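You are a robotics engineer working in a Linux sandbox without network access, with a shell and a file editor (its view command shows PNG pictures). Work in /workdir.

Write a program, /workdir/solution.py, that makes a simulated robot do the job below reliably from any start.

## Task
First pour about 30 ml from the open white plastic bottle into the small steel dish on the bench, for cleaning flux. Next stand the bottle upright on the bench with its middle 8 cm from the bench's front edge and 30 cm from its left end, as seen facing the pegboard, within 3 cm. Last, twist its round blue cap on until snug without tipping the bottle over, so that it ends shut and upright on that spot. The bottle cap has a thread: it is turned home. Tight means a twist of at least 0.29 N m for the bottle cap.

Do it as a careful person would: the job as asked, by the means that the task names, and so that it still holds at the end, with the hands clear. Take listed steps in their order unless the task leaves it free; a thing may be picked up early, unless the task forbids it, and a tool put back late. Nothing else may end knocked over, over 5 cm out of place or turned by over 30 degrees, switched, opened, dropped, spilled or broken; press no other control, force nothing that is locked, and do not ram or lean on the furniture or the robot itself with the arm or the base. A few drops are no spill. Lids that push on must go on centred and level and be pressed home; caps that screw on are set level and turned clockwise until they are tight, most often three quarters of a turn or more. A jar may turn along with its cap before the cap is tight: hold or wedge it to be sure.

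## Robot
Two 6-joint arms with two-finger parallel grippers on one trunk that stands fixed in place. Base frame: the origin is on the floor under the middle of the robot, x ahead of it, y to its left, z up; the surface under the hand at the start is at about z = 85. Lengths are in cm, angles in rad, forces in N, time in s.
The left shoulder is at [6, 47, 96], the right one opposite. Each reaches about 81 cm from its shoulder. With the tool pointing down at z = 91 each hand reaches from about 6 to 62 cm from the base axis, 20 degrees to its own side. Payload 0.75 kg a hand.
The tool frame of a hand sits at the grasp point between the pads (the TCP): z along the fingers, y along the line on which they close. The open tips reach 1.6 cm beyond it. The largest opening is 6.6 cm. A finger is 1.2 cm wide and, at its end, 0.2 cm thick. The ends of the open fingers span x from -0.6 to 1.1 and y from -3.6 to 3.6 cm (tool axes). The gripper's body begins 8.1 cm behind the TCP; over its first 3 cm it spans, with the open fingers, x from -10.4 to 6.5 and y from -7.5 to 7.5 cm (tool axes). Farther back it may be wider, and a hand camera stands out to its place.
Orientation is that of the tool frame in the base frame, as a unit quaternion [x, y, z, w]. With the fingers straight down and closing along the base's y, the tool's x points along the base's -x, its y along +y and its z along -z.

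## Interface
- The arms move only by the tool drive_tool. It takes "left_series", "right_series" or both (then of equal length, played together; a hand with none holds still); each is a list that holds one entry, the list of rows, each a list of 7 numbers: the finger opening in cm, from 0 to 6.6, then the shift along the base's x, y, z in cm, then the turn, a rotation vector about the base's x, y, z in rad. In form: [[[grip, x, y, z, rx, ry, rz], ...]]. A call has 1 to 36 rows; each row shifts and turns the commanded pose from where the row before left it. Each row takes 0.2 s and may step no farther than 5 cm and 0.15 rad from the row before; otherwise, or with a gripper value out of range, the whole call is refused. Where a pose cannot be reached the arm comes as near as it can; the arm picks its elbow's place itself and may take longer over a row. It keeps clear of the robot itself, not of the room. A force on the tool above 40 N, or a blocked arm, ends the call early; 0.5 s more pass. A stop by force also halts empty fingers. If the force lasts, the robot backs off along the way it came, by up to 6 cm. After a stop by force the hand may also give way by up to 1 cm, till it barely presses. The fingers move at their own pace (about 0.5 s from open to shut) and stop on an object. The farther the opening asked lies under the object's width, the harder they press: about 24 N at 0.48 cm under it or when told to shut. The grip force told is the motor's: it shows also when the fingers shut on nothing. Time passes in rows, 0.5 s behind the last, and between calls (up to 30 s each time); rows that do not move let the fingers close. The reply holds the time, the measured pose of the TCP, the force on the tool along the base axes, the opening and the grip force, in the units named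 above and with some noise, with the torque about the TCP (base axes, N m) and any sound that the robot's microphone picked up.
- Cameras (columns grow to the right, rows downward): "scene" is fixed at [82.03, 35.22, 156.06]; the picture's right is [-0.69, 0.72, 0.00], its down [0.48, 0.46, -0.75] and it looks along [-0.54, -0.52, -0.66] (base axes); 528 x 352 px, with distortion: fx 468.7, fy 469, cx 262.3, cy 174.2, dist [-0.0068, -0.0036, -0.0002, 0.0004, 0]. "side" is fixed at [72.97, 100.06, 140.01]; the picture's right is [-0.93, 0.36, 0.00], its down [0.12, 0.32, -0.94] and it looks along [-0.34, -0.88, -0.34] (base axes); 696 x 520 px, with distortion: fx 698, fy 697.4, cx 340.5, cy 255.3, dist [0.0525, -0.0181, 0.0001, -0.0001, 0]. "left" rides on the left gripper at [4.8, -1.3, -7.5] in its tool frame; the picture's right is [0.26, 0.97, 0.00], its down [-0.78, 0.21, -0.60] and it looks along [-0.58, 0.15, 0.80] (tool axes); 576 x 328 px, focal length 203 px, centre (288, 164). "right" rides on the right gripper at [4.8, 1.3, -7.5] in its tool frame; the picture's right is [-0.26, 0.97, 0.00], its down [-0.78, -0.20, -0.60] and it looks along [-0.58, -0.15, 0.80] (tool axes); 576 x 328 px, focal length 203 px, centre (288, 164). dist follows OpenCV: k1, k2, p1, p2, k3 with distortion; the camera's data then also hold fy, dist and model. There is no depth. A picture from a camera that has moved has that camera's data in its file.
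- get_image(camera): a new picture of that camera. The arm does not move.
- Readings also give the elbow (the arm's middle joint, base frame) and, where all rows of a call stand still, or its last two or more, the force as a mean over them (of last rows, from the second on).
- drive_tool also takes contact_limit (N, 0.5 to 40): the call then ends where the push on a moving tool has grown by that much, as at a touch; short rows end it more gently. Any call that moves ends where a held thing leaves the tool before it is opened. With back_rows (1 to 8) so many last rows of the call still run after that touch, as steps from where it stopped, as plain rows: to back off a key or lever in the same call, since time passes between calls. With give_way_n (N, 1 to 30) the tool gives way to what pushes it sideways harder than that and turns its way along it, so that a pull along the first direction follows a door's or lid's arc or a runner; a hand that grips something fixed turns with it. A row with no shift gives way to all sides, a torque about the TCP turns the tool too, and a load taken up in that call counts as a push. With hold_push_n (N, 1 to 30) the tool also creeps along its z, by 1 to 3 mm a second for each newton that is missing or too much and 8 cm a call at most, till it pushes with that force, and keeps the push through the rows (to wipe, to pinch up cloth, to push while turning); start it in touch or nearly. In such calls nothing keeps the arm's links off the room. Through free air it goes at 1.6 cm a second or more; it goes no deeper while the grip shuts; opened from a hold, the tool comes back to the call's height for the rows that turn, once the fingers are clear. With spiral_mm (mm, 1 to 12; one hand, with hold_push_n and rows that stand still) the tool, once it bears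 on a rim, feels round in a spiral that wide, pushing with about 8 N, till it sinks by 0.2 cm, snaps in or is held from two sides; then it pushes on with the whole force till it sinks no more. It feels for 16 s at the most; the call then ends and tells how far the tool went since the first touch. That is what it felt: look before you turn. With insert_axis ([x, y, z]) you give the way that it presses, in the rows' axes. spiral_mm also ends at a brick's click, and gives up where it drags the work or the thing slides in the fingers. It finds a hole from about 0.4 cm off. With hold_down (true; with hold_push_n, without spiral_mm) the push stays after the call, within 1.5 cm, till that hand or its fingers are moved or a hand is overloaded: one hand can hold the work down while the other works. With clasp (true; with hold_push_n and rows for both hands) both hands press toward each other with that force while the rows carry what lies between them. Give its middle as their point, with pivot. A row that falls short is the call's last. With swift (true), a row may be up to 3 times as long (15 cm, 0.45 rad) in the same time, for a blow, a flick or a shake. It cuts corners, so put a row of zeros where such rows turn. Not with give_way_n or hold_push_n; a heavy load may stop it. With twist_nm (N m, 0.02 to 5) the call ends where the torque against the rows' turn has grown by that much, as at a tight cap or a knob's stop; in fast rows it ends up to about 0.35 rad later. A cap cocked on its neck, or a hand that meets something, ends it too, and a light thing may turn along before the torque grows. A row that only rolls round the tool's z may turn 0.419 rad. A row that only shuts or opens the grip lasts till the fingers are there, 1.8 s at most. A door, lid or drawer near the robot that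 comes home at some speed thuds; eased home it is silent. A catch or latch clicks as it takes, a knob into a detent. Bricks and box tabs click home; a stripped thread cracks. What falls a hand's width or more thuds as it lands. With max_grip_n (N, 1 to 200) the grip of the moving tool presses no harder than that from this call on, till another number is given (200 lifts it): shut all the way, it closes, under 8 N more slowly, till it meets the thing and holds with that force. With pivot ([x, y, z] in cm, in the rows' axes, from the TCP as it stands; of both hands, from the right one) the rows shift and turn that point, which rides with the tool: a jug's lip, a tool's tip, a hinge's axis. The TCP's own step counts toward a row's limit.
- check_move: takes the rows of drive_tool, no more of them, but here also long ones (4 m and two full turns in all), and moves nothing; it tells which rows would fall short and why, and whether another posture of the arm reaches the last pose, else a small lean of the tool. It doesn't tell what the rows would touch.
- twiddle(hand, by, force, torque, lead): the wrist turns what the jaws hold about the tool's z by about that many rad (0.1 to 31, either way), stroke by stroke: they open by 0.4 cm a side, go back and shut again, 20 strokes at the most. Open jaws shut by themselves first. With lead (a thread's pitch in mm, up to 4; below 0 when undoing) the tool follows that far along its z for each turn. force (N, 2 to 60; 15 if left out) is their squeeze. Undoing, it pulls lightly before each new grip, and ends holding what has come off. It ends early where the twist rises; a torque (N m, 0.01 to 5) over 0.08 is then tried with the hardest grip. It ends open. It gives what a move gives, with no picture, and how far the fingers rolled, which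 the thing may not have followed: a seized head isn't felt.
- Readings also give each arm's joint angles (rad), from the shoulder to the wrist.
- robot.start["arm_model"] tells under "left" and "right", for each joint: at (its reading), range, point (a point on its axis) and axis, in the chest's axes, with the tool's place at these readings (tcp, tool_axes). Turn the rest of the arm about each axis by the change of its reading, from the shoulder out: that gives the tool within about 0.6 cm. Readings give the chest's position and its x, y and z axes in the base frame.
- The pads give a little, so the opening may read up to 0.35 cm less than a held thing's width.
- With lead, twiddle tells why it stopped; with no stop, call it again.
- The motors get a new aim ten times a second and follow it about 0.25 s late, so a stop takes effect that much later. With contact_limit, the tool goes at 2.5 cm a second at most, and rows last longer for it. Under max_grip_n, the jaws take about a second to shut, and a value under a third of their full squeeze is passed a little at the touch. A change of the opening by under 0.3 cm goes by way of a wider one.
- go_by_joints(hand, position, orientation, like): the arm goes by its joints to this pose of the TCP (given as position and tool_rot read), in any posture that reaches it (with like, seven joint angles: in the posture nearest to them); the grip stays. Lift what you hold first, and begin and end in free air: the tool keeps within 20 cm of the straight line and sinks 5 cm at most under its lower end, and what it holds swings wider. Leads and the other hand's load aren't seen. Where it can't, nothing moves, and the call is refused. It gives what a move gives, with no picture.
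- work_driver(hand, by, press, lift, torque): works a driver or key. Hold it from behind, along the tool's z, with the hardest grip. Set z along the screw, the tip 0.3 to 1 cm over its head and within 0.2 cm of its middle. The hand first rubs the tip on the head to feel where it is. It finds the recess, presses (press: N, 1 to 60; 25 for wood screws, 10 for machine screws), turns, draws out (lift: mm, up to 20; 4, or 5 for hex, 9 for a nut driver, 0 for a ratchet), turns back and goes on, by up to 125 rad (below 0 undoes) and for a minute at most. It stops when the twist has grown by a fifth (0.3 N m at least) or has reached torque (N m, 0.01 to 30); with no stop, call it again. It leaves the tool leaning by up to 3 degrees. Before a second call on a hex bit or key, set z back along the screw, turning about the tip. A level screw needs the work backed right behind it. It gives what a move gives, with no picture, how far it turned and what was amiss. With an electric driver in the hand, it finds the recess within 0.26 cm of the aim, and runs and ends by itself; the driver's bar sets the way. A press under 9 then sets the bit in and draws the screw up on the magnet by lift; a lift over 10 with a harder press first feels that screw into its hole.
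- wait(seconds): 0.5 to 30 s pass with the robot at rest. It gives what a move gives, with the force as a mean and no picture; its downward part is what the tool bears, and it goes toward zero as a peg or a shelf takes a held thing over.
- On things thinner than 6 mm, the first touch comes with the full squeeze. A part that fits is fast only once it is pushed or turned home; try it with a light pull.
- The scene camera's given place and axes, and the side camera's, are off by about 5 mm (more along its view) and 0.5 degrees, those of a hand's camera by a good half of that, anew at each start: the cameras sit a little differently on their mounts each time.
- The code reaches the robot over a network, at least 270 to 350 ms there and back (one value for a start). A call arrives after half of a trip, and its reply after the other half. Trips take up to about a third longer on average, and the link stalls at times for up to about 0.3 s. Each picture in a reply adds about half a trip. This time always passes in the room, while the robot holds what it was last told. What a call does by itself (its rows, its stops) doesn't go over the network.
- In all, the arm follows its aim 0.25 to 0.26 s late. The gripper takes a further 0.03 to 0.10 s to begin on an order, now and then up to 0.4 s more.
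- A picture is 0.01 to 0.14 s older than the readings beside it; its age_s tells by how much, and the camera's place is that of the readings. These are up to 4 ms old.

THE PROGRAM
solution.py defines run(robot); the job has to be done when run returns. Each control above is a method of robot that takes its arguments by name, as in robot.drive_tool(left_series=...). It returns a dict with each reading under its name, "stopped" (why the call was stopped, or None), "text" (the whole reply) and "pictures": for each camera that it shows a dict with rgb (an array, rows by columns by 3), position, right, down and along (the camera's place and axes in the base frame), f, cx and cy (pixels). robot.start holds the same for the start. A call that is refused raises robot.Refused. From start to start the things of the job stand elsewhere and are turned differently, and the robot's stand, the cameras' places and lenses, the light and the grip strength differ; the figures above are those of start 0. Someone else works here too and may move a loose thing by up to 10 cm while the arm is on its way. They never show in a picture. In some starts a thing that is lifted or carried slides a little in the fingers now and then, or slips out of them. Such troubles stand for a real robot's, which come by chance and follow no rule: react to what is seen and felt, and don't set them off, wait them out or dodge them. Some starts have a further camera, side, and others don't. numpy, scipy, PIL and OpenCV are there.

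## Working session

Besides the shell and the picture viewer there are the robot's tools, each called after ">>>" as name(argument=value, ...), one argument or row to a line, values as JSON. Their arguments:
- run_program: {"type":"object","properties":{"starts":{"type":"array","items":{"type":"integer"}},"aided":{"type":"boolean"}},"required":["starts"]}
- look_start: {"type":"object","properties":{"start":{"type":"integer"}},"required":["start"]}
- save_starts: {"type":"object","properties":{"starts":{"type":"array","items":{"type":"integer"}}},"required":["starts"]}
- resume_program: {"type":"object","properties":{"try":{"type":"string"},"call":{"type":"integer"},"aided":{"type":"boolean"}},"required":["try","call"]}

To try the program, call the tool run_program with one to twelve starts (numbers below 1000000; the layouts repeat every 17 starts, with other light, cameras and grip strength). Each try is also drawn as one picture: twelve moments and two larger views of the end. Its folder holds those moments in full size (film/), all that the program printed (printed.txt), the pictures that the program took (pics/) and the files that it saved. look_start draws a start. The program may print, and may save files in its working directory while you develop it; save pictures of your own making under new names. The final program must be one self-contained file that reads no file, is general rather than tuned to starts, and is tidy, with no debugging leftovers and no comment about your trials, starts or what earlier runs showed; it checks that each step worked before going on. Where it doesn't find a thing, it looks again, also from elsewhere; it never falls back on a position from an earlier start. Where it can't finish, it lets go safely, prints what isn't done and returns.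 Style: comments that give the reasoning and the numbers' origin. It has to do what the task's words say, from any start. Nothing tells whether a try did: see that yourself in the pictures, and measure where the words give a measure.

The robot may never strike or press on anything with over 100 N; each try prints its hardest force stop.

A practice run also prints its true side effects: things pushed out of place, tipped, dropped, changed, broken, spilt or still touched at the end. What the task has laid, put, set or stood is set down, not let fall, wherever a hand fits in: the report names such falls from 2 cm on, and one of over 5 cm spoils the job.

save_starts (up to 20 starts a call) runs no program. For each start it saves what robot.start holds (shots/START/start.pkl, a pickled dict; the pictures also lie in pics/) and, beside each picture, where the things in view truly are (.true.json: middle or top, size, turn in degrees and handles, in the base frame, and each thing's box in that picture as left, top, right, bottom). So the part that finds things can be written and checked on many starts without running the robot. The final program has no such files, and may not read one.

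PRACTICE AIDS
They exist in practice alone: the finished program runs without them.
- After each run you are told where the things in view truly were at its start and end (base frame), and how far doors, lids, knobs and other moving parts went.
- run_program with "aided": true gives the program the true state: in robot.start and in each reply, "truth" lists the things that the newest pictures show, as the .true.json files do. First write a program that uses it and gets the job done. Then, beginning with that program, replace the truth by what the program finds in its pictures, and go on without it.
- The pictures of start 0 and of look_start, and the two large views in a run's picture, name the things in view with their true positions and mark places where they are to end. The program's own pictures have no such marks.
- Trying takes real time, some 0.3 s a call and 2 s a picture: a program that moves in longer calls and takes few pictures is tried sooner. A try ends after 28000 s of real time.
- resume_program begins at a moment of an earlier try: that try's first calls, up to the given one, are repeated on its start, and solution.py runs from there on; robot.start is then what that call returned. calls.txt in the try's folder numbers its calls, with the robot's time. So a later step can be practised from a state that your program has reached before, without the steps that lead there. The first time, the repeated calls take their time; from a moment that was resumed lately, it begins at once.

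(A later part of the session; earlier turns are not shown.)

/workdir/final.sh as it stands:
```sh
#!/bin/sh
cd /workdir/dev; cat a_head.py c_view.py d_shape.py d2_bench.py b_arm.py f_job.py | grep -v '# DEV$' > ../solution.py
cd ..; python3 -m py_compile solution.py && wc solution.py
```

```bash
cd /workdir; cat dev/a_head.py dev/c_view.py dev/d_shape.py
```

```text
"""Pour 30 ml from the bottle into the dish, stand the bottle on its spot, and screw its cap on."""
from collections import namedtuple
from contextlib import suppress
from itertools import product

import cv2
import numpy as np
from scipy.spatial.transform import Rotation

POUR_ML = 30.0                     # these five come from the task; lengths are in cm throughout
FROM_FRONT, FROM_END = 8.0, 30.0
TIGHT_NM = 0.29
BENCH_Z = 85.0

UP = np.array([0.0, 0.0, 1.0])
DEG = np.pi / 180


class Trouble(Exception):
    """A step did not work, and trying again did not help."""


class OutOfReach(Trouble):
    """An arm cannot get to where it is needed."""


def unit(v):
    return np.asarray(v, float) / np.linalg.norm(v)


def dot(a, b):
    return np.einsum("...k,...k", a, b)


def turn(vector):
    return cv2.Rodrigues(np.asarray(vector, float))[0]


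def turn_of(matrix):
    return Rotation.from_matrix(matrix).as_rotvec()


def turn_between(a, b):
    """The smallest turn that takes the direction a to b."""
    axis = np.cross(a, b)
    size = np.linalg.norm(axis)
    return turn(axis / size * np.arctan2(size, a @ b)) if size > 1e-9 else np.eye(3)


def angle_between(a, b):
    return np.arctan2(np.linalg.norm(np.cross(a, b)), a @ b)


def heading(azimuth):
    return np.array([np.cos(azimuth), np.sin(azimuth), 0.0])


def aim(azimuth, pitch):
    """Tool axes with the fingers towards `azimuth`, `pitch` below level, closing level."""
    ahead = heading(azimuth)
    z = ahead * np.cos(pitch) - UP * np.sin(pitch)
    x = -ahead * np.sin(pitch) - UP * np.cos(pitch)
    return np.column_stack([x, np.cross(z, x), z])


def eased(steps):
    """Fractions from 0 to 1 that start and end gently; the longest step is 1.5 / steps."""
    t = np.linspace(0, 1, steps + 1)
    return t * t * (3 - 2 * t)


# ---------------------------------------------------------------- pictures

GREY, BLUE, LEVEL = range(3)       # a picture's planes: brightness, blueness, brightness round about


class View:
    """A picture, freed of distortion and colour cast, with the pose of its camera."""

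    def __init__(self, picture, hand=None):
        self.focal = np.array([picture["f"], picture.get("fy", picture["f"])])
        self.centre = np.array([picture["cx"], picture["cy"]]) - 0.5
        self.eye = np.array(picture["position"], float)
        self.axes = Rotation.from_matrix([picture[name] for name in ("right", "down", "along")]).as_matrix()
        self.hand = hand           # for a hand's camera: TCP, tool axes and opening
        self.screens = []          # balls (x, y, z, radius) round whatever hides a part of the picture
        rgb = np.asarray(picture["rgb"], np.float32)
        if "dist" in picture:
            lens = np.array([[self.focal[0], 0, self.centre[0]], [0, self.focal[1], self.centre[1]], [0, 0, 1]])
            rgb = cv2.undistort(rgb, lens, np.array(picture["dist"], float))
        grey = rgb.mean(axis=2)
        lit = (grey > 25) & (grey < 230)
        if lit.any():              # most of the room is grey, so the median colour is the cast
            rgb = rgb / np.median(rgb[lit] / grey[lit, None], axis=0)
        # The 15 keeps the grain of dark places from counting as contrast.
        self.planes = np.dstack([grey, rgb[..., 2] - rgb[..., 0], cv2.GaussianBlur(grey, (0, 0), 3) + 15])

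    def project(self, points):
        local = (points - self.eye) @ self.axes.T
        return local[..., :2] / np.maximum(local[..., 2:], 0.1) * self.focal + self.centre

    def rays(self, pixels):
        flat = (pixels - self.centre) / self.focal
        rays = np.concatenate([flat, np.ones_like(flat[..., :1])], axis=-1) @ self.axes
        return rays / np.linalg.norm(rays, axis=-1, keepdims=True)

    def at_height(self, point, height):
        """Where the line of sight through a point passes this height."""
        return self.eye + (point - self.eye) * (height - self.eye[2]) / (point[2] - self.eye[2])

    def sees(self, points):
        """Which points lie in the picture, and not behind one of this hand's fingers."""
        pixels = self.project(points)
        seen = np.all((pixels > 2) & (pixels < np.array(self.planes.shape[1::-1]) - 3), axis=-1)
        sight = points - self.eye
        for ball in self.screens:
            middle = ball[:3] - self.eye
            seen &= sight @ middle < np.sqrt(max(middle @ middle - ball[3] ** 2, 0) * dot(sight, sight))
        if self.hand:
            place, rot, opening = self.hand
            eye, points = (self.eye - place) @ rot, (points - place) @ rot
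            # The tips end at z = 1.6 and x = 1.1; behind them a finger widens by about 0.35 cm a cm.
            # A line of sight is tested where it passes the tips, or just short of its end.
            share = np.minimum((1.9 - eye[2]) / np.maximum(points[..., 2] - eye[2], 0.1), 0.97)
            x, y, z = (eye[k] + share * (points[..., k] - eye[k]) for k in range(3))
            seen &= (abs(y) < opening / 2 - 0.1) | (x > 1.9 - 0.37 * z)
        return seen


def sample(image, pixels):
    """The image's values at these pixels (any shape, column and row last)."""
    flat = np.asarray(pixels, np.float32).reshape(-1, 2)
    padded = np.resize(flat, (len(flat) // 1024 + 1, 1024, 2))     # remap takes no long strips
    values = cv2.remap(image, padded, None, cv2.INTER_LINEAR, borderMode=cv2.BORDER_REPLICATE)
    return values.reshape(-1, *image.shape[2:])[:len(flat)].reshape(pixels.shape[:-1] + image.shape[2:])


# ---------------------------------------------------------------- round things

# How an edge shows: the plane, weights for three samples across it, whether its sign is free,
# and the contrast (as a share of the brightness round about) from which it counts in full.
CONTOUR = (GREY, (1, 0, -1), True, 0.2)
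BLUE_ENDS = (BLUE, (1, 0, -1), False, 0.3)
BLUE_BEGINS = (BLUE, (-1, 0, 1), False, 0.3)
BRIGHT_ENDS = (GREY, (1, 0, -1), False, 0.2)
BRIGHT_BEGINS = (GREY, (-1, 0, 1), False, 0.2)
DARK_LINE = (GREY, (0.5, -1, 0.5), False, 0.3)
BRIGHT_LINE = (GREY, (-0.5, 1, -0.5), False, 0.25)

# An edge point: its radius, height and angle from the side nearest to the camera; on a smooth
# contour, which of the two sides; the (radial, axial) normals of the faces that meet there and the
# way across it; whether it is a mark and no contour; and how it shows.
EDGE = np.dtype([("r", float), ("z", float), ("angle", float), ("side", int), ("face", float, 2),
                 ("other", float, 2), ("across", float, 2), ("mark", bool),
                 ("plane", int), ("taps", float, 3), ("free", bool), ("contrast", float)])

Seen = namedtuple("Seen", "foot axis match")    # a thing's pose, and the share of its edges that are there


class Outline:
    """Where a round thing's edges fall in a view, for many places of its foot at once."""

    def __init__(self, edges, view, feet, axis):
        sight = view.eye - feet
        rise = (sight @ axis)[:, None]
        near = sight - rise * axis
        distance = np.linalg.norm(near, axis=1, keepdims=True) + 1e-9
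        near = (near / distance)[:, None]
        beside = np.cross(axis, near)
        up, face, other = rise - edges["z"], edges["face"].T, edges["other"].T
        grazing = (edges["r"] - face[1] / (face[0] + 1e-9) * up) / distance
        angle = np.where(edges["side"], edges["side"] * np.arccos(np.clip(grazing, -1, 1)), edges["angle"])
        out = distance * np.cos(angle) - edges["r"]
        face, other = ((normal[0] * out + normal[1] * up) / np.hypot(out, up) for normal in (face, other))
        # A corner is on the contour where just one of its two faces is turned to the camera.
        due = np.where(edges["side"], abs(grazing) < 1, np.where(edges["mark"], abs(face - 1) < 0.75, face * other < 0))
        due |= ~edges["face"].any(axis=1)
        used = due.any(axis=0)
        self.edges = edges = edges[used]
        cos, sin = np.cos(angle[:, used, None]), np.sin(angle[:, used, None])
        radial = cos * near + sin * beside
        self.points = feet[:, None] + edges["r"][:, None] * radial + edges["z"][:, None] * axis
        self.pixels = view.project(self.points)
        tangent = np.where(edges["side"][:, None], edges["face"][:, :1] * axis - edges["face"][:, 1:] * radial,
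                           cos * beside - sin * near)
        sight = self.points - view.eye
        across = np.cross(sight, tangent)
        # An edge seen end-on crowds its points into a few pixels, so each of them counts for less.
        self.due = due[:, used] * np.linalg.norm(across, axis=-1) / np.linalg.norm(sight, axis=-1)
        self.seen = self.due * view.sees(self.points)
        across *= np.sign(dot(across, edges["across"][:, :1] * radial + edges["across"][:, 1:] * axis))[..., None]
        across /= np.linalg.norm(across @ view.axes[:2].T, axis=-1, keepdims=True) + 1e-9
        self.normals = across @ view.axes[:2].T
        # How many pixels a shift of 1 cm along each base axis moves an edge along its normal.
        self.gain = across * view.focal[0] / np.maximum(sight @ view.axes[2], 0.1)[..., None]

    def strength(self, planes, width, offsets=0.0):
        """How clearly each edge shows `offsets` pixels along its normal, with taps `width` apart."""
        taps = offsets + np.array([[-width], [0], [width]])
        values = sample(planes, self.pixels[:, :, None] + taps * self.normals[:, :, None])
        values = np.where(self.edges["plane"][:, None] == BLUE, values[..., BLUE], values[..., GREY])
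        response = dot(values, self.edges["taps"]) / (sample(planes, self.pixels)[..., LEVEL] * self.edges["contrast"])
        return np.where(self.edges["free"], abs(response), response)

    def match(self, found, kinds):
        """The share of the edges that were found. Contour and marks must both be there, a hidden
        edge counts a little against a guess, and very few edge points prove nothing."""
        shares = []
        for kind in kinds:
            seen, due = (np.where(self.edges["mark"] == kind, which, 0) for which in (self.seen, self.due))
            shares.append(np.sum(found * seen, axis=-1) / (np.sum(0.6 * seen + 0.4 * due, axis=-1) + 1))
        return np.prod(np.maximum(shares, 0), axis=0) ** (1 / len(shares))


class Shape:
    """A body of revolution, as the edges that it shows: its contour, and circles marked on it.

    The profile lists (radius, height) from the foot up. A mark is (radius, height, look, facing);
    it shows where a surface with the normal `facing` would, or all round if that is None.
    """

    def __init__(self, name, profile, contour, marks, spacing, sure):
        self.name, self.sure = name, sure      # from the match `sure` on, a find is believed
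        corners = np.array([(0, 0), *profile, (0, profile[-1][1])], float)
        self.profile, (self.radius, self.height) = corners[1:-1], corners.max(axis=0)
        normals = [unit((b[1] - a[1], a[0] - b[0])) for a, b in zip(corners, corners[1:])]
        edges = []

        def round_about(radius):
            count = max(12, int(2 * np.pi * radius / spacing))
            return (np.arange(count) + 0.5) * 2 * np.pi / count - np.pi

        if contour:
            for corner, below, above in zip(corners[1:], normals, normals[1:]):
                if below[0] * above[1] > below[1] * above[0]:
                    edges += [(*corner, angle, 0, below, above, below + above, False, *contour)
                              for angle in round_about(corner[0])]
            for a, b, normal in zip(corners[1:], corners[2:], normals[1:-1]):
                count = int(np.linalg.norm(b - a) / spacing) + 1
                edges += [(*(a + (b - a) * (k + 0.5) / count), 0, side, normal, normal, normal, False, *contour)
                          for k in range(count) for side in (-1, 1)]
        for radius, height, look, facing, (first, last) in marks:
            normal, across = (unit(facing), (0, 1)) if facing else ((0, 0), (1, 0))
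            edges += [(radius, height, angle, 0, normal, normal, across, True, *look)
                      for angle in round_about(radius) if first * DEG <= abs(angle) < last * DEG]
        self.edges = np.array(edges, EDGE)
        self.kinds = np.unique(self.edges["mark"])

    def balls(self, foot, axis=UP, margin=0.0):
        """Balls (x, y, z, radius) that stand in for it: along its axis, or in a ring if it is flat."""
        if self.height < self.radius:
            ring = [foot + UP * self.height / 2 + heading(k * np.pi / 5) * (self.radius - self.height / 2) for k in range(10)]
            return np.column_stack([ring, np.full(10, 0.6 * self.height + margin)])
        count = int(self.height / self.radius) + 1
        heights = (np.arange(count) + 0.5) * self.height / count
        radii = np.interp(heights - self.radius / 2, self.profile[:, 1], self.profile[:, 0])
        return np.column_stack([foot + np.outer(heights, axis), 1.15 * radii + margin])

    def fit(self, view, foot, axis, **doubt):
        """The best fit from guesses a little nearer and farther, as shading can pass for a narrower contour."""
        sight = foot + axis * self.height / 2 - view.eye
        return max((self.pull(view, foot + sight * share, axis, **doubt) for share in (-0.06, -0.03, 0, 0.03, 0.06)),
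                   key=lambda seen: seen.match)

    def pull(self, view, foot, axis, shift=1.0, lean=4 * DEG, reach=0.5):
        """Pull a guess onto the picture's edges, looking up to `reach` cm for them.

        `shift` (cm, or one value for each base axis) and `lean` tell how far the guess may be off.
        """
        middle = foot + axis * self.height / 2
        scale = view.focal[0] / max((middle - view.eye) @ view.axes[2], 2)
        trust = np.diag(np.r_[np.ones(3) / shift, np.ones(3) / lean] ** 2)
        moved = np.zeros(6)
        for window in [*np.geomspace(max(2.5, reach * scale), 1.5, 8), 1.5, 1.5]:
            outline = Outline(self.edges, view, foot[None], axis)
            if outline.seen.sum() < 4:
                return Seen(foot, axis, 0.0)
            offsets = np.arange(-int(2 * window) - 1, int(2 * window) + 2) / 2
            strength = outline.strength(view.planes, 1.5, offsets[:, None, None, None])
            before, here, after, offsets = strength[:-2], strength[1:-1], strength[2:], offsets[1:-1]
            # Of the peaks along each normal, a clear one near the guess wins.
            merit = np.where((here >= before) & (here > after), np.tanh(here), 0)
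            best = np.argmax(merit / (1 + (offsets[:, None] / window) ** 2), axis=0), np.arange(here.shape[1])
            bend = np.minimum(before + after - 2 * here, -1e-6)[best]
            gap = offsets[best[0]] + np.clip((before - after)[best] / (4 * bend), -0.25, 0.25)
            clear = np.maximum(merit[best], 0) * outline.seen[0]
            slopes = np.hstack([outline.gain[0], np.cross(outline.points[0] - middle, outline.gain[0])])
            step = np.zeros(6)
            for _ in range(4):     # edges that disagree with the rest lose their say
                weight = clear / (1 + ((gap - slopes @ step) / (0.6 * window)) ** 2) ** 2 / max(1, window / 3) ** 2
                step = np.linalg.solve(slopes.T * weight @ slopes + trust, slopes.T * weight @ gap - trust @ moved)
            moved += step
            middle, axis = middle + step[:3], turn(step[3:]) @ axis
            foot = middle - axis * self.height / 2
        return Seen(foot, axis, float(outline.match(clear / (1 + (gap - slopes @ step) ** 4), self.kinds)[0]))

    def scores(self, view, planes, width, feet, every):
        """A rough match for each of many upright guesses, from every so-manieth edge point."""
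        outlines = (Outline(self.edges[::every], view, some, UP) for some in np.array_split(feet, len(feet) // 2000 + 1))
        return np.concatenate([o.match(np.tanh(o.strength(planes, width)), self.kinds) for o in outlines])

    def search(self, view, around, within):
        """The likeliest places, best first, where this thing stands on the bench near `around`."""
        middle = np.array([around[0], around[1], BENCH_Z + self.height / 2])
        # Guesses lie a third of a cm apart across the view, and 7 % apart along it.
        pixel = max(0.8, 0.17 * view.focal[0] / np.linalg.norm(middle - view.eye))
        height, width = view.planes.shape[:2]
        rays = view.rays(np.mgrid[0:width:2 * pixel, 0:height:2 * pixel].reshape(2, -1).T)
        # A hand's camera truly sits up to 1.5 cm and 0.1 rad from its reading.
        shift, lean = (1.5, 0.1) if view.hand else (0.3, 0.003)
        feet = []
        for distance in 6 * 1.07 ** np.arange(56):
            off = view.eye + rays * distance - middle
            slack = shift + distance * (0.035 * abs(rays[:, 2]) + lean * np.hypot(rays[:, 0], rays[:, 1]))
            feet.append(off[(abs(off[:, 2]) < slack) & (np.hypot(off[:, 0], off[:, 1]) < within)])
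        feet = np.concatenate(feet) + middle - UP * self.height / 2
        if not len(feet):
            return []
        soft = cv2.GaussianBlur(view.planes, (0, 0), 0.7 * pixel)
        feet = feet[np.argsort(-self.scores(view, soft, 2 * pixel, feet, 5))[:2000]]
        scores, finds = self.scores(view, soft, 2 * pixel, feet, 1), []
        rays = (feet - view.eye) / np.linalg.norm(feet - view.eye, axis=1, keepdims=True)
        while len(finds) < 6 and scores.max() > 0.5 * max([0.2] + [find.match for find in finds]):
            best = np.argmax(scores)
            foot = feet[best]
            if not view.hand:      # a fixed camera is good enough to put the guess on the bench
                foot = view.at_height(foot, BENCH_Z)
            fit = self.fit if view.hand else self.pull
            finds.append(fit(view, foot, UP, shift=np.array([3, 3, shift]), lean=lean))
            scores[np.linalg.norm(rays - rays[best], axis=1) < 4 * pixel / view.focal[0]] = 0
        return sorted(finds, key=lambda find: -find.match)

    def find(self, view, around, within):
        """The best of them, if it can be believed."""
        finds = self.search(view, around, within)
        return finds[0] if finds and finds[0].match > self.sure else None


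# The things' sizes (cm), measured in close pictures.
ROUND = (0, 180)
BODY = [(2.3, 0), (2.6, 0.3), (2.6, 8.8), (2.41, 9.3), (1.94, 10), (1.45, 10.75), (1.14, 11.2), (1.14, 12.8)]
BOTTLE = Shape("bottle", BODY, CONTOUR, [(2.6, 6.9, BLUE_BEGINS, (1, 0), ROUND), (2.6, 7.79, BLUE_ENDS, (1, 0), ROUND),
                                         (1.38, 11.0, DARK_LINE, (1, 0), ROUND)], 0.4, 0.33)
# The bottle from close above, where it is brighter than all round it, and the blue ring shows in full.
NECK = Shape("bottle", [(2.3, 0), (2.6, 0.3), (2.6, 8.69), (2.43, 9.3), (1.94, 10), (1.0, 12.8)], BRIGHT_ENDS,
             [(1.37, 10.99, BRIGHT_BEGINS, None, (0, 100)), (1.14, 11.19, BRIGHT_ENDS, None, (0, 75)),
              (0.99, 12.8, BRIGHT_BEGINS, None, (0, 100)), (2.6, 7.08, DARK_LINE, (1, 0.3), (0, 50))], 0.2, 0.38)
CAP = Shape("cap", [(1.4, 0), (1.4, 1.6)], BLUE_ENDS, [], 0.18, 0.42)
# The cap from close above: on the neck only its top is sure, as its foot merges with the blue ring.
TOP_EDGE = [(1.38, 1.57, BRIGHT_ENDS, None, (0, 70)), (1.38, 1.57, BLUE_ENDS, None, (70, 180))]
CAP_TOP = Shape("cap", CAP.profile, None, TOP_EDGE, 0.12, 0.5)
CAP_NEAR = Shape("cap", CAP.profile, None, TOP_EDGE + [(1.4, 0, BLUE_ENDS, None, (0, 65))], 0.12, 0.5)
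# From afar the dish is a bright ring. Near by it shows its contour, and while dry the seam of its floor.
BOWL = [(3.37, 0), (3.85, 3.05), (4.0, 3.15), (4.02, 3.3)]
NEAR_RIM, SEAM = (4.0, 3.15, BRIGHT_ENDS, None, (0, 70)), (3.05, 0.44, BRIGHT_ENDS, None, (120, 180))
DISH = Shape("dish", BOWL, None, [(3.85, 3.27, BRIGHT_LINE, None, ROUND)], 0.35, 0.5)
DISH_NEAR = Shape("dish", BOWL, CONTOUR, [NEAR_RIM, SEAM], 0.25, 0.45)
DISH_RIM = Shape("dish", BOWL, CONTOUR, [NEAR_RIM], 0.25, 0.4)
```

```bash
cd /workdir; cat dev/d2_bench.py dev/b_arm.py dev/z_dev.py dev/y_moved.py dev/margins.py
```

```text
# ---------------------------------------------------------------- the bench's edges

def bench_edge(view, inside, outward, length, askew):
    """The first straight edge on the bench's plane on the way `outward` from the point `inside`.

    It is followed for `length` cm to either side, and may lie `askew` by that angle.
    Gives a point on it and its normal, or None.
    """
    steps, along = np.arange(0, 45, 0.2), np.linspace(-length, length, 10 * length)
    normals = [turn(UP * angle) @ outward for angle in np.linspace(-askew, askew, 21)]
    points = inside + np.array([steps[:, None, None] * normal + along[:, None] * np.cross(UP, normal) for normal in normals])
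    values = sample(view.planes, view.project(points))
    grey = np.where([view.sees(some) for some in points], values[..., GREY], np.nan)
    rise = (grey[:, 2:] - grey[:, :-2]) / values[:, 1:-1, :, LEVEL]
    # What lies beyond the edge changes along it, so it is judged in pieces of 1.6 cm,
    # of which two in three must show it. Hidden pieces are sorted to the end.
    pieces = np.sort(abs(rise.reshape(*rise.shape[:2], -1, 8).mean(axis=-1)))
    counts = np.isfinite(pieces).sum(axis=-1)
    contrast = np.take_along_axis(pieces, counts[..., None] // 3, axis=-1)[..., 0]
    plain = contrast < 0.11        # the bench's mottling stays under 0.08
    sure = np.where(~plain & (counts >= 4), contrast, 0)
    clear = np.flatnonzero(sure.any(axis=0))
    slack = 4 + int(length * askew / 0.2)      # a line at the wrong angle meets the edge that many steps early
    # The fixed cameras give the measure, so they must see plain bench all the way to the edge.
    if not len(clear) or not (view.hand or plain[:, :max(clear[0] - slack, 0)].all()):
        return None
    angle = np.argmax(sure[:, clear[0]:clear[0] + slack].max(axis=1))
    first = np.argmax(sure[angle] > 0)         # the top's lower edge may follow, and show more clearly
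    step = first + np.argmax(sure[angle, first:first + 4])
    return inside + steps[1 + step] * normals[angle], normals[angle]


def spot_in(view, feet):
    """Where the bottle is to stand, by the edges that this view shows beyond the things' feet."""
    # The bench stands about square to the robot; a hand's camera adds its own lean.
    lean = 4 * DEG * bool(view.hand)
    front = bench_edge(view, np.array([feet[:, 0].min(), feet[:, 1].max() - 20, BENCH_Z]), heading(np.pi), 20, 4 * DEG + lean)
    if front is None:
        return None
    middle, leftward = front[0], np.cross(front[1], UP)
    end = bench_edge(view, middle + 20 * leftward - 16.5 * front[1], leftward, 16, DEG + lean)
    if end is None:
        return None
    return middle + leftward * ((end[0] - middle) @ end[1] - FROM_END) - FROM_FRONT * front[1]


# ---------------------------------------------------------------- liquid in the dish

HEIGHTS = np.arange(0, 2.6, 0.03)


def inner_radius(height):
    return 2.96 + 0.22 * height


def far_wall(view, dish):
    """The picture's brightness on the dish's far inner wall, a row for each of HEIGHTS."""
    away = unit(np.cross(np.cross(dish.axis, dish.foot - view.eye), dish.axis))
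    angles = np.linspace(-50, 50, 41)[:, None] * DEG
    radial = np.cos(angles) * away + np.sin(angles) * np.cross(dish.axis, away)
    points = dish.foot + inner_radius(HEIGHTS)[:, None, None] * radial + HEIGHTS[:, None, None] * dish.axis
    return sample(view.planes, view.project(points))[..., GREY]


def level_in(view, dish):
    """The height at which the bare wall ends: at the floor's seam, or at the liquid's edge."""
    wall = np.log(far_wall(view, dish) + 15)
    # Both are brighter than the wall, but not where that gleams, so the darker columns are read.
    wall = wall[:, np.argsort(np.median(wall[HEIGHTS >= 1.5], axis=0))[:25]]
    step = np.median(wall[:-8] - wall[8:], axis=1)
    # The seam also shows through calm liquid, so the highest clear step counts.
    top = np.flatnonzero(step >= step.max() - 0.5 * abs(step.max()))[-1]
    low = max(top - 8, 0)
    return HEIGHTS[4 + low + np.argmax(step[low:top + 1])]


def volume(dry, level):
    """The ml between two heights of the edge, which overstates them by a tenth (gauged by volume)."""
    return 0.9 * np.pi * inner_radius((dry + level) / 2) ** 2 * (level - dry)
# ---------------------------------------------------------------- arms

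JOINTS = [0, 1, 3, 4, 5, 6]        # the readings list a seventh joint that never moves
# Dry friction leaves each joint a dead band (rad, full width; measured by slow sweeps to and fro).
DEAD_BAND = np.array([0.006, 0.042, 0.013, 0.006, 0.012, 0.006])
# A step back by this much more frees each joint for sure, though its dead band varies.
BACK_OFF = np.array([0.006, 0.015, 0.014, 0.008, 0.010, 0.008])
# Joint ranges, less a margin. Elbow and wrist stay 0.25 rad from straight: there the arm is
# singular, and stalls.
JOINT_LOW = np.array([-2.9, -1.7, 0.44, -2.85, 0.25, -2.9])
JOINT_HIGH = np.array([2.9, 1.15, 2.9, 2.85, 2.12, 2.9])
BENT = np.array([0, 0.4, 1.4, 0, 0, 0])    # a posture with both links pointing forward, to solve from
OPEN, TIPS = 6.6, 1.6              # the widest opening, and how far the tips reach beyond the TCP
# Balls that fill the hand's given spans: x, y beyond the pad, z and radius for each finger and its
# rail, then x, y, z and radius for the motor, the camera's mount and the wrist.
FINGER = np.array([[0.3, 0.1, 0.9, 0.8], [0.3, 0.7, -2, 1.6], [0, 1.5, -6, 2.4], [-0.5, 1.7, -10, 2.5]])
PALM = np.array([[2.5, 0, -11, 4], [-3, 0, -12, 3.5], [-7.4, 0, -11, 3], [0, 0, -17, 4]])


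def gap(balls, others):
    """The least distance between two sets of balls."""
    return np.min(np.linalg.norm(balls[:, None, :3] - others[:, :3], axis=-1) - balls[:, 3:] - others[:, 3])


class Arm:
    """One arm: its kinematics, and moves that make up for the joints' dead bands."""

    def __init__(self, rig, side):
        self.rig, self.side = rig, side
        start = rig.robot.start
        model = start["arm_model"][side]
        chest = np.array(start["chest position"])
        self.at = np.array(model["at"])[JOINTS]
        self.points = np.array(model["point"])[JOINTS] + chest
        self.axes = np.array([unit(a) for a in np.array(model["axis"])[JOINTS]])
        self.tcp = np.array(model["tcp"]) + chest
        self.tool = Rotation.from_matrix(np.array(model["tool_axes"]).T).as_matrix()
        self.shoulder = self.points[1]
        self.bent = self.chain(BENT)
        self.lead = np.zeros(6)    # how far each joint's aim lies ahead of it, within its dead band
        self.grip = OPEN
        self.lean = np.eye(3)      # how the tool truly leans against its reading
        # The tool's axes as commanded. Only a turn about this very z leaves the other joints still.
        # The arms start aimed straight down, and sag a little from that.
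        self.told = aim(0, np.pi / 2)
        if np.linalg.norm(turn_of(self.pose[1] @ self.told.T)) > 0.06:
            self.told = self.pose[1]
        camera = View(start["pictures"][side])
        self.camera, self.camera_axes = (camera.eye - self.pose[0]) @ self.pose[1], camera.axes @ self.pose[1]
        self.mount = np.zeros(3)   # how far the camera truly sits from that given place (tool axes)
        self.shape = self.held = self.width = None      # what the hand holds, its pose in tool axes, its width

    def reading(self, name):
        return np.array(self.rig.last[f"{self.side}_{name}"])

    @property
    def joints(self):
        return self.reading("joint angles")[JOINTS]

    @property
    def pose(self):
        return self.reading("position"), self.lean @ Rotation.from_quat(self.reading("tool_rot")).as_matrix()

    @property
    def opening(self):
        return float(self.reading("opening"))

    @property
    def carried(self):
        place, rot = self.pose
        return Seen(place + rot @ self.held.foot, rot @ self.held.axis, self.held.match)

    def carrying(self, foot, axis, rot):
        """The pose, turned about like `rot`, that brings the held thing to this foot and axis."""
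        rot = turn_between(rot @ self.held.axis, axis) @ rot
        return foot - rot @ self.held.foot, rot

    def down(self, place, roll=0.0):
        """Tool axes that point down at `place` with the last joint at `roll`."""
        return aim(self.azimuth_to(place) - roll, np.pi / 2)

    def level(self, seen):
        """Learn the tool's true lean from a thing that this hand's camera saw standing. Gives it upright."""
        place, change = self.pose[0], turn_between(seen.axis, UP)
        self.lean = change @ self.lean
        return Seen(place + change @ (seen.foot - place), UP, seen.match)

    def azimuth_to(self, point):
        return np.arctan2(point[1] - self.shoulder[1], point[0] - self.shoulder[0])

    def chain(self, q):
        """TCP, tool axes, and each joint's point and axis at the joint angles q."""
        rot, shift, points, axes = np.eye(3), np.zeros(3), [], []
        for point, axis, angle in zip(self.points, self.axes, q - self.at):
            points.append(rot @ point + shift)
            axes.append(rot @ axis)
            step = turn(axis * angle)
            shift = shift + rot @ (point - step @ point)
            rot = rot @ step
        return rot @ self.tcp + shift, rot @ self.tool, points, axes

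    def solve(self, place, rot):
        """Joint angles for a tool pose (elbow up, wrist bent forward), or None if out of reach."""
        tcp0, rot0, points, axes = self.bent
        rot = self.lean.T @ rot
        upper, fore = points[2] - points[1], points[4] - points[2]
        a, b = np.linalg.norm(upper), np.linalg.norm(fore)
        wrist = place - rot @ rot0.T @ (tcp0 - points[4]) - self.shoulder
        reach = np.linalg.norm(wrist)
        if not 10 < reach < a + b:
            return None

        def rise(v):
            return np.arctan2(v[2], np.hypot(v[0], v[1]))

        q = np.zeros(6)
        q[0] = axes[0][2] * (np.arctan2(wrist[1], wrist[0]) - np.arctan2(fore[1], fore[0]))
        q[1] = rise(upper) - rise(wrist) - np.arccos((a * a + reach ** 2 - b * b) / (2 * a * reach))
        q[2] = rise(fore) - rise(wrist) + np.arccos((b * b + reach ** 2 - a * a) / (2 * b * reach)) - q[1]
        q += BENT
        rest = rot0 @ self.chain(q)[1].T @ rot @ rot0.T
        basis = np.column_stack([axes[3], axes[4], np.cross(axes[3], axes[4])])
        q[3:] = Rotation.from_matrix(basis.T @ rest @ basis).as_euler("XYX")
        return q if np.all((q > JOINT_LOW) & (q < JOINT_HIGH)) else None

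    def body(self, joints):
        """Balls round forearm and hand, and round what it holds, at these joint angles."""
        place, rot, points, _ = self.chain(joints)
        finger = FINGER + [0, (self.width if self.held else self.grip) / 2, 0, 0]
        hand = np.vstack([finger, finger * [1, -1, 1, 1], PALM] + ([self.shape.balls(*self.held[:2])] if self.held else []))
        hand[:, :3] = place + hand[:, :3] @ (self.lean @ rot).T
        return np.vstack([hand, np.column_stack([np.linspace(points[4], points[2], 6), np.full(6, 4.0)])])

    def silhouette(self):
        """Generous balls round the whole arm as it stands, down to its base."""
        upper = np.linspace(self.chain(self.here)[2][2], self.shoulder - 6 * UP, 8)
        return np.vstack([self.body(self.here), np.column_stack([upper, np.full(8, 4.5)])]) + [0, 0, 0, 1]

    def room(self, poses, obstacles):
        """The least gap to the obstacles at all these poses; there is none at a pose out of reach."""
        joints = [self.solve(*pose) for pose in poses]
        return min(-np.inf if q is None else gap(self.body(q), obstacles) for q in joints)

    def ease(self, poses):
        """How far (rad) the joints stay from their limits at all these poses; negative if one is out of reach."""
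        joints = [self.solve(*pose) for pose in poses]
        if any(q is None for q in joints):
            return -np.inf
        return min(np.min(joints - JOINT_LOW), np.min(JOINT_HIGH - joints))

    def drive(self, rows, **options):
        """Play rows of [x, y, z, rx, ry, rz]. Tells whether a stop that the options ask for came."""
        rows = [[float(self.grip)] + [float(v) for v in row] for row in rows]
        for first in range(0, len(rows), 36):
            some = rows[first:first + 36]
            stopped = self.rig.call("drive_tool", **{self.side + "_series": [some]}, **options)["stopped"]
            for row in some:
                self.told = turn(row[4:]) @ self.told
            # After a stop the robot aims at where the tool is, and out of reach it leaves the last rows out.
            if stopped or np.linalg.norm(turn_of(self.lean @ self.told @ self.pose[1].T)) > 7 * DEG:
                self.told, self.lead = self.lean.T @ self.pose[1], np.zeros(6)
            if self.held and self.opening < self.width - 0.8:
                self.held = None
                raise Trouble(f"the {self.shape.name} left the {self.side} hand")
            if stopped and not options:
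                raise Trouble(f"the {self.side} arm was {stopped}")
            if stopped:
                return True
        return False

    def follow(self, path):
        """Follow joint angles, one set a row. A joint that turns back is first led across its dead band."""
        half = DEAD_BAND / 2
        lead = self.lead
        place, rot = self.chain(path[0] + lead)[:2]
        poses, sag = [(place, self.told)], turn_of(self.told @ rot.T)
        for before, after in zip(path, path[1:]):
            # Tenfold, so that a move of 4 mrad, a little over the joints' scatter, crosses the widest band.
            lead = np.clip(lead + 10 * (after - before), -half, half)
            place, rot = self.chain(after + lead)[:2]
            # The tool hangs 2 or 3 degrees under its aim. That swings round with the shoulder, not with the wrist.
            poses.append((place, turn(turn(self.axes[0] * (after[0] - path[0][0])) @ sag) @ rot))
        rows = []
        for (p0, r0), (p1, r1) in zip(poses, poses[1:]):
            row = np.r_[p1 - p0, turn_of(r1 @ r0.T)]
            parts = int(max(np.linalg.norm(row[:3]) / 4.8, np.linalg.norm(row[3:]) / 0.145)) + 1
            rows += [row / parts] * parts
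        self.lead = lead
        self.drive(rows)

    def rest(self):
        """Take the lead off the joints. Left on, it makes them creep by some mm in ten seconds."""
        (p0, r0), (p1, r1) = self.chain(self.here + self.lead)[:2], self.chain(self.here)[:2]
        self.lead = np.zeros(6)
        self.drive([np.r_[p1 - p0, turn_of(r1 @ r0.T)]])

    def reach(self, place, rot):
        """Joint angles for a pose. Where there are none, the tool leans as little as will do: a steep one
        outwards, which gains reach, and a flat one downwards, which bends the wrist."""
        across = heading(self.azimuth_to(place) - np.pi / 2) * (1 if rot[2, 2] < -0.85 else -1)
        for angle in np.arange(0, 20, 0.25) * DEG:
            joints = self.solve(place, turn(across * angle) @ rot)
            if joints is not None:
                return joints
        raise OutOfReach(f"the {self.side} arm cannot reach {np.round(place, 1)}")

    @property
    def here(self):
        """The present joint angles; solved from the pose where that works, as it is read more finely."""
        joints = self.solve(*self.pose)
        return self.joints if joints is None or abs(joints - self.joints).max() > 0.1 else joints

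    def line(self, place, rot, step=2.5, step_turn=0.08):
        """Move straight, by at most `step` cm and `step_turn` rad a row."""
        p0, r0 = self.pose
        spin = turn_of(rot @ r0.T)
        rows = 1.5 * max(np.linalg.norm(place - p0) / step, np.linalg.norm(spin) / step_turn)
        path = [self.reach(p0 + (place - p0) * t, turn(spin * t) @ r0) for t in eased(int(rows) + 1)[1:]]
        self.follow([self.here] + path)

    def swing(self, joints):
        """Move through free air by the joints, which keeps the wrist from its straight posture."""
        start = self.here
        step, step_turn = (2, 0.06) if self.held and self.shape is BOTTLE else (3.5, 0.13)     # lest it slop
        poses = [self.chain(q) for q in np.linspace(start, joints, 11)]
        rows = 15 * max(max(np.linalg.norm(b[0] - a[0]) / step, np.linalg.norm(turn_of(b[1] @ a[1].T)) / step_turn)
                        for a, b in zip(poses, poses[1:]))
        self.follow([start + (joints - start) * t for t in eased(int(rows) + 1)])

    def settle(self, place, rot, within=0.1):
        """Come to a pose exactly. Each joint backs off and comes again from the same side, that of a
        descent: then friction leaves the same rest each time, and the next try takes it up."""
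        goal = self.reach(place, rot)
        away = np.where(goal - self.reach(place - UP, rot) > -0.002, BACK_OFF, -BACK_OFF)
        if np.linalg.norm(place - self.pose[0]) > 1:
            self.line(place + 0.5 * UP, rot, step=1.5)
        too_high = 0
        for _ in range(5):
            self.follow([self.here] + [goal + away * share for share in (1, 1, 1, 0.5, 0.2, 0)])
            off = (place - self.pose[0]) * [1, 1, 0.5]      # height matters least
            too_high += off[2] < -0.12                      # twice, and the hand rests on something
            self.rig.note('   settle', self.side, place - self.pose[0], turn_of(rot @ self.pose[1].T) / DEG)  # DEV
            if too_high > 1 or np.linalg.norm(off) < within and np.linalg.norm(turn_of(rot @ self.pose[1].T)) < DEG:
                break

    def roll(self, angle, step=0.25, **options):
        """Turn the tool about its z: clockwise from above when it points down."""
        rows = int(abs(angle) / step) + 1
        self.lead[5] = np.sign(angle) * DEAD_BAND[5] / 2
        return self.drive([np.r_[0, 0, 0, self.told[:, 2] * angle / rows]] * rows, **options)

    def rise(self, height, step=2.5):
        place, rot = self.pose
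        self.line(place + UP * height, rot, step)

    def sink(self, most):
        """Go down till something bears the hand, and tell whether that came within `most` cm.

        Friction hides a light touch from the force reading, but the soft arm then stops sinking.
        """
        for count in range(int(most / 0.3) + 1):
            before = self.pose[0][2]
            self.rise(-0.3)
            if count and before - self.pose[0][2] < 0.11:
                return True
        return False

    def jaws(self, opening):
        self.grip, self.held = opening, None
        self.drive([np.zeros(6)] * 2)

    def take(self, shape, foot):
        """Shut the jaws on a thing that was seen standing between them."""
        self.jaws(0)
        # The pads give by up to 0.35 cm.
        if not -0.6 < self.opening - 2 * shape.radius < 0.3:
            raise Trouble(f"the {self.side} hand missed the {shape.name}")
        place, rot = self.pose
        # The jaws bring it to their middle.
        self.shape, self.width = shape, self.opening
        self.held = Seen((foot - place) @ rot * [1, 0, 1], UP @ rot, shape.sure)
        self.check_hold(lean=1.5 * DEG)

    def check_hold(self, ignore=0.0, view=None, first_try=Shape.fit, **doubt):
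        """See how the held thing sits now, and tell how far it has slid. Less than `ignore` cm is not noted."""
        view, (foot, axis, _), (place, rot) = view or self.view(), self.carried, self.pose
        seen = first_try(self.shape, view, foot, axis, **doubt)
        if seen.match < 0.9 * self.held.match:     # it may have turned between the pads, or sunk
            turned = [turn(rot[:, 1] * angle * DEG) for angle in (-20, -10, 0, 10, 20)]
            others = [self.shape.fit(view, place + r @ (foot - place) - UP * drop, r @ axis)
                      for r in turned for drop in (0, 0.7, 1.4, 2.1)]
            other = max(others, key=lambda other: other.match)
            seen = other if other.match > 1.15 * seen.match else seen
        slid = max(np.linalg.norm(seen.foot - foot + (seen.axis - axis) * up) for up in (0, self.shape.height))
        self.rig.note('  hold', self.side, (seen.foot - place) @ rot, seen.axis @ rot, seen.match, 'slid', slid, self.rig.tell(self.shape))  # DEV
        if seen.match < self.shape.sure:
            raise Trouble(f"the {self.shape.name} cannot be made out in the {self.side} hand")
        if slid > ignore:
            self.held = Seen((seen.foot - place) @ rot, seen.axis @ rot, seen.match)
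        return slid

    def view(self):
        """A new view from this hand's camera, placed by the tool's pose, so that the two always agree."""
        place, rot = self.pose
        view = View(self.rig.picture(self.side), (place, rot, self.opening))
        view.eye, view.axes = place + rot @ (self.camera + self.mount), self.camera_axes @ rot.T
        return view

    def calibrate(self, sightings):
        """Find the tool's true lean and the camera's true place from looks at one point.

        A sighting is the tool's pose and the point in its axes. The point stays where it is,
        so looks from two heights show the lean, and looks at two rolls the camera's place.
        """
        rows, targets = [np.diag([0, 0, 0, 1 / (5 * DEG), 1 / (5 * DEG), 1 / 0.4, 1 / 0.4])], [np.zeros(7)]
        for place, rot, local in sightings:
            offset, sight = rot @ local, rot @ (local - self.camera)
            distance, along = np.linalg.norm(sight), np.outer(unit(sight), unit(sight))
            # The direction is good to a pixel, the distance only to a few per cent.
            weight = (np.eye(3) - along) / (0.005 * distance) + along / (0.002 * distance ** 2)
            rows.append(weight @ np.column_stack([np.eye(3), np.cross(offset, np.eye(3)[:2]).T, -rot[:, :2]]))
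            targets.append(weight @ (place + offset))
        point, lean, mount = np.split(np.linalg.lstsq(np.vstack(rows), np.concatenate(targets), rcond=None)[0], [3, 5])
        self.rig.note('  calibrate', point, lean / DEG, mount, (np.vstack(rows) @ np.r_[point, lean, mount] - np.concatenate(targets))[7:])  # DEV
        self.lean, self.mount = turn(np.r_[lean, 0]) @ self.lean, self.mount + np.r_[mount, 0]
        return point


import pickle, traceback
_Job, _run = Job, run
NAMES = {'bottle': 'alcohol bottle', 'cap': 'bottle cap', 'dish': 'steel dish'}
def fmt(v):
    return np.round(v, 2).tolist() if isinstance(v, (np.ndarray, float, np.floating)) else [fmt(w) for w in v] if isinstance(v, tuple) else v
class Job(_Job):
    def __init__(s, robot):
        s.out = open('notes.txt', 'w'); s.n = 0; s.log = []; s.tag = 'survey'; s.truth = {}; s.calls = 0
        s.keep(robot.start); _Job.__init__(s, robot); Job.me = s
    def keep(s, r):
        s.fresh = {t['name']: t for t in r.get('truth') or []}; s.truth.update(s.fresh)
    def call(s, name, **kw):
        r = _Job.call(s, name, **kw); s.keep(r); s.calls += 1
        s.log.append((name, kw, {k: v for k, v in r.items() if k not in ('pictures', 'truth', 'text')}))
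        x = {k: v for k, v in r.items() if k not in s.robot.start and 'allow' not in k and 'mean force' not in k and 'so far' not in k and 'stopped in' not in k and k != 'truth'}
        if r['stopped'] or x: s.note('  !', name, r['stopped'], x)
        return r
    def picture(s, cam):
        r = s.robot.get_image(camera=cam); p = r['pictures'][cam]; s.keep(r); s.calls += 1
        pickle.dump(dict(pic=p, cam=cam, truth=r.get('truth'), lean={A.side: A.lean for A in (s.left, s.right)}, mount={A.side: A.mount for A in (s.left, s.right)},
                         held={A.side: A.held and tuple(A.carried) for A in (s.left, s.right)}, r={k: v for k, v in s.last.items() if k not in ('pictures', 'truth', 'text')}), open(f'p{s.n:03d}_{cam}_{s.tag}.pkl', 'wb')); s.n += 1
        return p
    def tell(s, shape):
        n = NAMES[shape.name]; t = s.truth.get(n)
        return '<%s%s %s t%s y%s>' % (shape.name[0], '' if n in s.fresh else '?', t.get('centre'), t.get('tilt'), int(t.get('yaw'))) if t else ''
    def note(s, *x):
        print('%.0f c%d p%d' % (s.last['time_s'], s.calls, s.n - 1), *[fmt(v) for v in x], file=s.out, flush=True)
def run(robot):
    try:
        _run(robot)
    except Exception:
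        Job.me.note(traceback.format_exc()); print(traceback.format_exc()[-400:])
    pickle.dump(({k: v for k, v in robot.start.items() if k != 'pictures'}, Job.me.log), open('log.pkl', 'wb'))


_survey = Job.survey
def survey(s):
    s.fixed = ['scene']
    _survey(s)
    if not hasattr(s, 'faked'):
        s.faked = True
        b = s.truth['alcohol bottle']['centre']
        k = {31.2: (BOTTLE, -20), 48.5: (BOTTLE, -120), 44.8: (DISH, 70), 41.5: (DISH, -10), 42.9: (CAP, -90), 41.3: (CAP, 10)}[round(b[0], 1)]
        s.places[k[0]] = s.places[k[0]] + 9 * heading(k[1] * DEG)
        print('faked', k[0].name, s.places[k[0]])
Job.survey = survey
import sys,re,glob,ast,numpy as np
def nums(l): 
    l=re.sub(r'<.*','',l); return [float(x) for x in re.findall(r'(?<![a-z\d])-?\d+\.?\d*(?:e-?\d+)?',l.split(' ',3)[3])]
for d in sum((sorted(glob.glob(f'/workdir/runs/{p}*')) for p in sys.argv[1:]),[]):
    L=open(d+'/notes.txt').read().splitlines()
    def get(k): return [nums(l) for l in L if re.match(r'\d+ c\d+ p-?\d+ +'+k+r'\b',l)]
    def mn(k,i): 
        v=[x[i] for x in get(k) if len(x)>max(i,-i-1)]; return '%.2f'%min(v) if v else '-'
    print(d[14:].ljust(14),'locB',mn('locate bottle',9),'near',mn('near',-1),'hL',mn('hold left',6),'dish',mn('locate dish',9),'rim',mn('tilt',4),'lip',mn('lip',10),'locC',mn('locate cap',9),'cap',mn('cap',8),'hR',mn('hold right',6),'neck',mn('mouth',5),
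      'bench',[x[3] for x in get('bench')],'room',[x[-1] for x in get('pick')][:1],'touch',[x[2] for x in get('touch')],'in',[round(float(np.hypot(*x[:2])),1) for x in get('in')],'snug',len(get('snug')),max([x[1] for x in get('snug')]+[0]),'shut',[x[2] for x in get('shut')],'ml',[round(x[0]) for x in get('poured')])
```

```bash
cd /workdir; ./final.sh; grep -n "DEV\|note(\|tell(\|\.tag" solution.py; ls runs | sed 's/_.*//' | uniq -c | tail -15; grep -h " locate " runs/0{3,4}*/notes.txt | sed 's/, /,/g' | python3 -c "
import sys,re,numpy as np
import collections
D=collections.defaultdict(list)
for l in sys.stdin:
    t=re.sub(r'<.*','',l).split()
    if len(t)>=9:
        D[t[4]].append((float(t[8]),eval(t[6])[2],np.degrees(np.arccos(min(1,eval(t[7])[2]))),np.hypot(*(np.array(eval(t[6]))-eval(t[5]))[:2])))
    else: print(l[:100].strip())
for k,v in D.items():
    v=np.array(sorted(v)); print(k,len(v)); print(np.round(v[:10],2).tolist()); print(np.round(np.percentile(v,[0,2,10,50,90,98,100],axis=0),2))
"
```

```text
 1555 10416 81155 solution.py
      1 031
      1 032
      1 033
     10 034
     12 035
      2 036
      4 037
     12 038
     12 039
      6 040
      2 041
     12 042
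      4 043
      6 044
      6 045
73 c25 p7  locate bottle [51.27,0.89,85.0] <b [31.6,6.7,91.5] t29 y-73>
84 c32 p10  locate bottle [60.6,-17.02,85.0] <b [31.6,6.7,91.5] t29 y-73>
84 c32 p10  locate bottle [67.49,-18.26,85.0] <b [31.6,6.7,91.5] t29 y-73>
103 c35 p11  locate bottle [31.62,8.35,85.0] <b [31.6,6.7,91.5] t29 y-73>
131 c45 p15  locate bottle [31.62,8.35,85.0] <b [31.6,6.7,91.5] t29 y-73>
136 c48 p16  locate bottle [27.36,11.58,85.0] <b [31.6,6.7,91.5] t29 y-73>
136 c48 p16  locate bottle [51.23,-32.18,85.0] <b [31.6,6.7,91.5] t29 y-73>
167 c58 p20  locate bottle [58.05,-3.42,85.0] <b [31.6,6.7,91.5] t29 y-73>
206 c72 p23  locate bottle [67.48,-18.23,85.0] <b [31.6,6.7,91.5] t29 y-73>
213 c79 p26  locate bottle [67.47,-18.3,85.0] <b [31.6,6.7,91.5] t29 y-73>
213 c79 p26  locate bottle [60.29,-17.13,85.0] <b [31.6,6.7,91.5] t29 y-73>
231 c82 p27  locate bottle [31.62,8.35,85.0] <b [31.6,6.7,91.5] t29 y-73>
260 c92 p31  locate bottle [31.62,8.36,85.0] <b [31.6,6.7,91.5] t29 y-73>
266 c95 p32  locate bottle [27.27,11.67,85.0] <b [31.6,6.7,91.5] t29 y-73>
266 c95 p32  locate bottle [58.87,-26.82,85.0] <b [31.6,6.7,91.5] t29 y-73>
330 c118 p39  locate bottle [31.63,8.35,85.0] <b [31.6,6.7,91.5] t29 y-73>
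359 c128 p43  locate bottle [31.63,8.35,85.0] <b [31.6,6.7,91.5] t29 y-73>
359 c128 p43  locate bottle [63.11,-16.67,85.0] <b [31.6,6.7,91.5] t29 y-73>
386 c138 p47  locate bottle [31.62,8.36,85.0] <b [31.6,6.7,91.5] t29 y-73>
391 c141 p48  locate bottle [27.62,11.51,85.0] <b [31.6,6.7,91.5] t29 y-73>
391 c141 p48  locate bottle [50.54,-32.33,85.0] <b [31.6,6.7,91.5] t29 y-73>
424 c151 p52  locate bottle [57.99,-3.45,85.0] <b [31.6,6.7,91.5] t29 y-73>
463 c165 p55  locate bottle [67.49,-18.23,85.0] <b [31.6,6.7,91.5] t29 y-73>
470 c172 p58  locate bottle [67.48,-18.26,85.0] <b [31.6,6.7,91.5] t29 y-73>
470 c172 p58  locate bottle [62.11,-16.92,85.0] <b [31.6,6.7,91.5] t29 y-73>
489 c175 p59  locate bottle [31.63,8.35,85.0] <b [31.6,6.7,91.5] t29 y-73>
518 c185 p63  locate bottle [31.63,8.36,85.0] <b [31.6,6.7,91.5] t29 y-73>
518 c185 p63  locate bottle [50.58,-32.31,85.0] <b [31.6,6.7,91.5] t29 y-73>
518 c185 p63  locate bottle [58.92,-26.75,85.0] <b [31.6,6.7,91.5] t29 y-73>
550 c195 p67  locate bottle [57.9,-3.48,85.0] <b [31.6,6.7,91.5] t29 y-73>
590 c209 p70  locate bottle [67.47,-18.24,85.0] <b [31.6,6.7,91.5] t29 y-73>
596 c216 p73  locate bottle [67.47,-18.29,85.0] <b [31.6,6.7,91.5] t29 y-73>
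596 c216 p73  locate bottle [56.84,-17.94,85.0] <b [31.6,6.7,91.5] t29 y-73>
614 c219 p74  locate bottle [31.62,8.35,85.0] <b [31.6,6.7,91.5] t29 y-73>
641 c229 p78  locate bottle [31.62,8.35,85.0] <b [31.6,6.7,91.5] t29 y-73>
641 c229 p78  locate bottle [50.6,-32.35,85.0] <b [31.6,6.7,91.5] t29 y-73>
648 c232 p79  locate bottle [26.72,12.04,85.0] <b [31.6,6.7,91.5] t29 y-73>
679 c242 p83  locate bottle [58.01,-3.48,85.0] <b [31.6,6.7,91.5] t29 y-73>
717 c256 p86  locate bottle [67.48,-18.28,85.0] <b [31.6,6.7,91.5] t29 y-73>
724 c263 p89  locate bottle [67.47,-18.3,85.0] <b [31.6,6.7,91.5] t29 y-73>
724 c263 p89  locate bottle [56.15,-17.56,85.0] <b [31.6,6.7,91.5] t29 y-73>
742 c266 p90  locate bottle [31.63,8.35,85.0] <b [31.6,6.7,91.5] t29 y-73>
769 c276 p94  locate bottle [31.64,8.34,85.0] <b [31.6,6.7,91.5] t29 y-73>
774 c279 p95  locate bottle [27.43,12.0,85.0] <b [31.6,6.7,91.5] t29 y-73>
774 c279 p95  locate bottle [51.29,-32.17,85.0] <b [31.6,6.7,91.5] t29 y-73>
805 c289 p99  locate bottle [58.04,-3.45,85.0] <b [31.6,6.7,91.5] t29 y-73>
bottle 46
[[0.33, 86.14, 0.0, 10.53], [0.37, 81.11, 0.0, 2.21], [0.47, 85.18, 0.0, 1.47], [0.52, 84.18, 0.0, 0.92], [0.53, 84.57, 0.0, 1.36], [0.53, 85.2, 0.0, 0.15], [0.54, 84.7, 0.0, 0.83], [0.54, 85.59, 0.0, 2.19], [0.55, 85.42, 0.0, 0.98], [0.56, 85.65, 0.0, 0.64]]
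[[3.300e-01 8.111e+01 0.000e+00 7.000e-02]
 [3.700e-01 8.387e+01 0.000e+00 1.300e-01]
 [5.300e-01 8.454e+01 0.000e+00 1.700e-01]
 [6.000e-01 8.499e+01 0.000e+00 8.800e-01]
 [6.600e-01 8.576e+01 0.000e+00 2.200e+00]
 [6.800e-01 8.600e+01 0.000e+00 8.780e+00]
 [6.800e-01 8.614e+01 0.000e+00 1.053e+01]]
dish 31
[[0.46, 83.76, 0.0, 9.73], [0.55, 84.59, 0.0, 11.1], [0.6, 84.34, 0.0, 2.42], [0.65, 85.8, 0.0, 1.55], [0.67, 83.48, 0.0, 1.15], [0.67, 84.46, 0.0, 1.17], [0.68, 84.57, 0.0, 1.0], [0.68, 84.72, 0.0, 0.61], [0.68, 85.58, 0.0, 1.97], [0.68, 85.82, 8.11, 0.32]]
[[ 0.46 83.48  0.    0.32]
 [ 0.51 83.63  0.    0.33]
 [ 0.65 83.94  0.    0.61]
 [ 0.7  85.21  0.    1.27]
 [ 0.73 85.99  0.    2.42]
 [ 0.75 86.03  8.11 10.28]
 [ 0.77 86.05  8.11 11.1 ]]
cap 25
[[0.89, 85.15, 0.0, 8.44], [0.89, 85.24, 0.0, 0.34], [0.92, 85.1, 0.0, 3.56], [0.92, 85.89, 0.0, 0.23], [0.93, 85.46, 0.0, 2.1], [0.93, 85.67, 0.0, 0.25], [0.94, 85.02, 0.0, 2.63], [0.94, 85.19, 0.0, 2.71], [0.94, 85.71, 0.0, 0.64], [0.94, 85.99, 0.0, 0.08]]
[[8.900e-01 8.502e+01 0.000e+00 1.000e-02]
 [8.900e-01 8.503e+01 0.000e+00 2.000e-02]
 [9.200e-01 8.509e+01 0.000e+00 5.000e-02]
 [9.500e-01 8.539e+01 0.000e+00 2.500e-01]
 [9.600e-01 8.576e+01 0.000e+00 3.220e+00]
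 [9.600e-01 8.594e+01 0.000e+00 8.990e+00]
 [9.600e-01 8.599e+01 0.000e+00 9.500e+00]]
```

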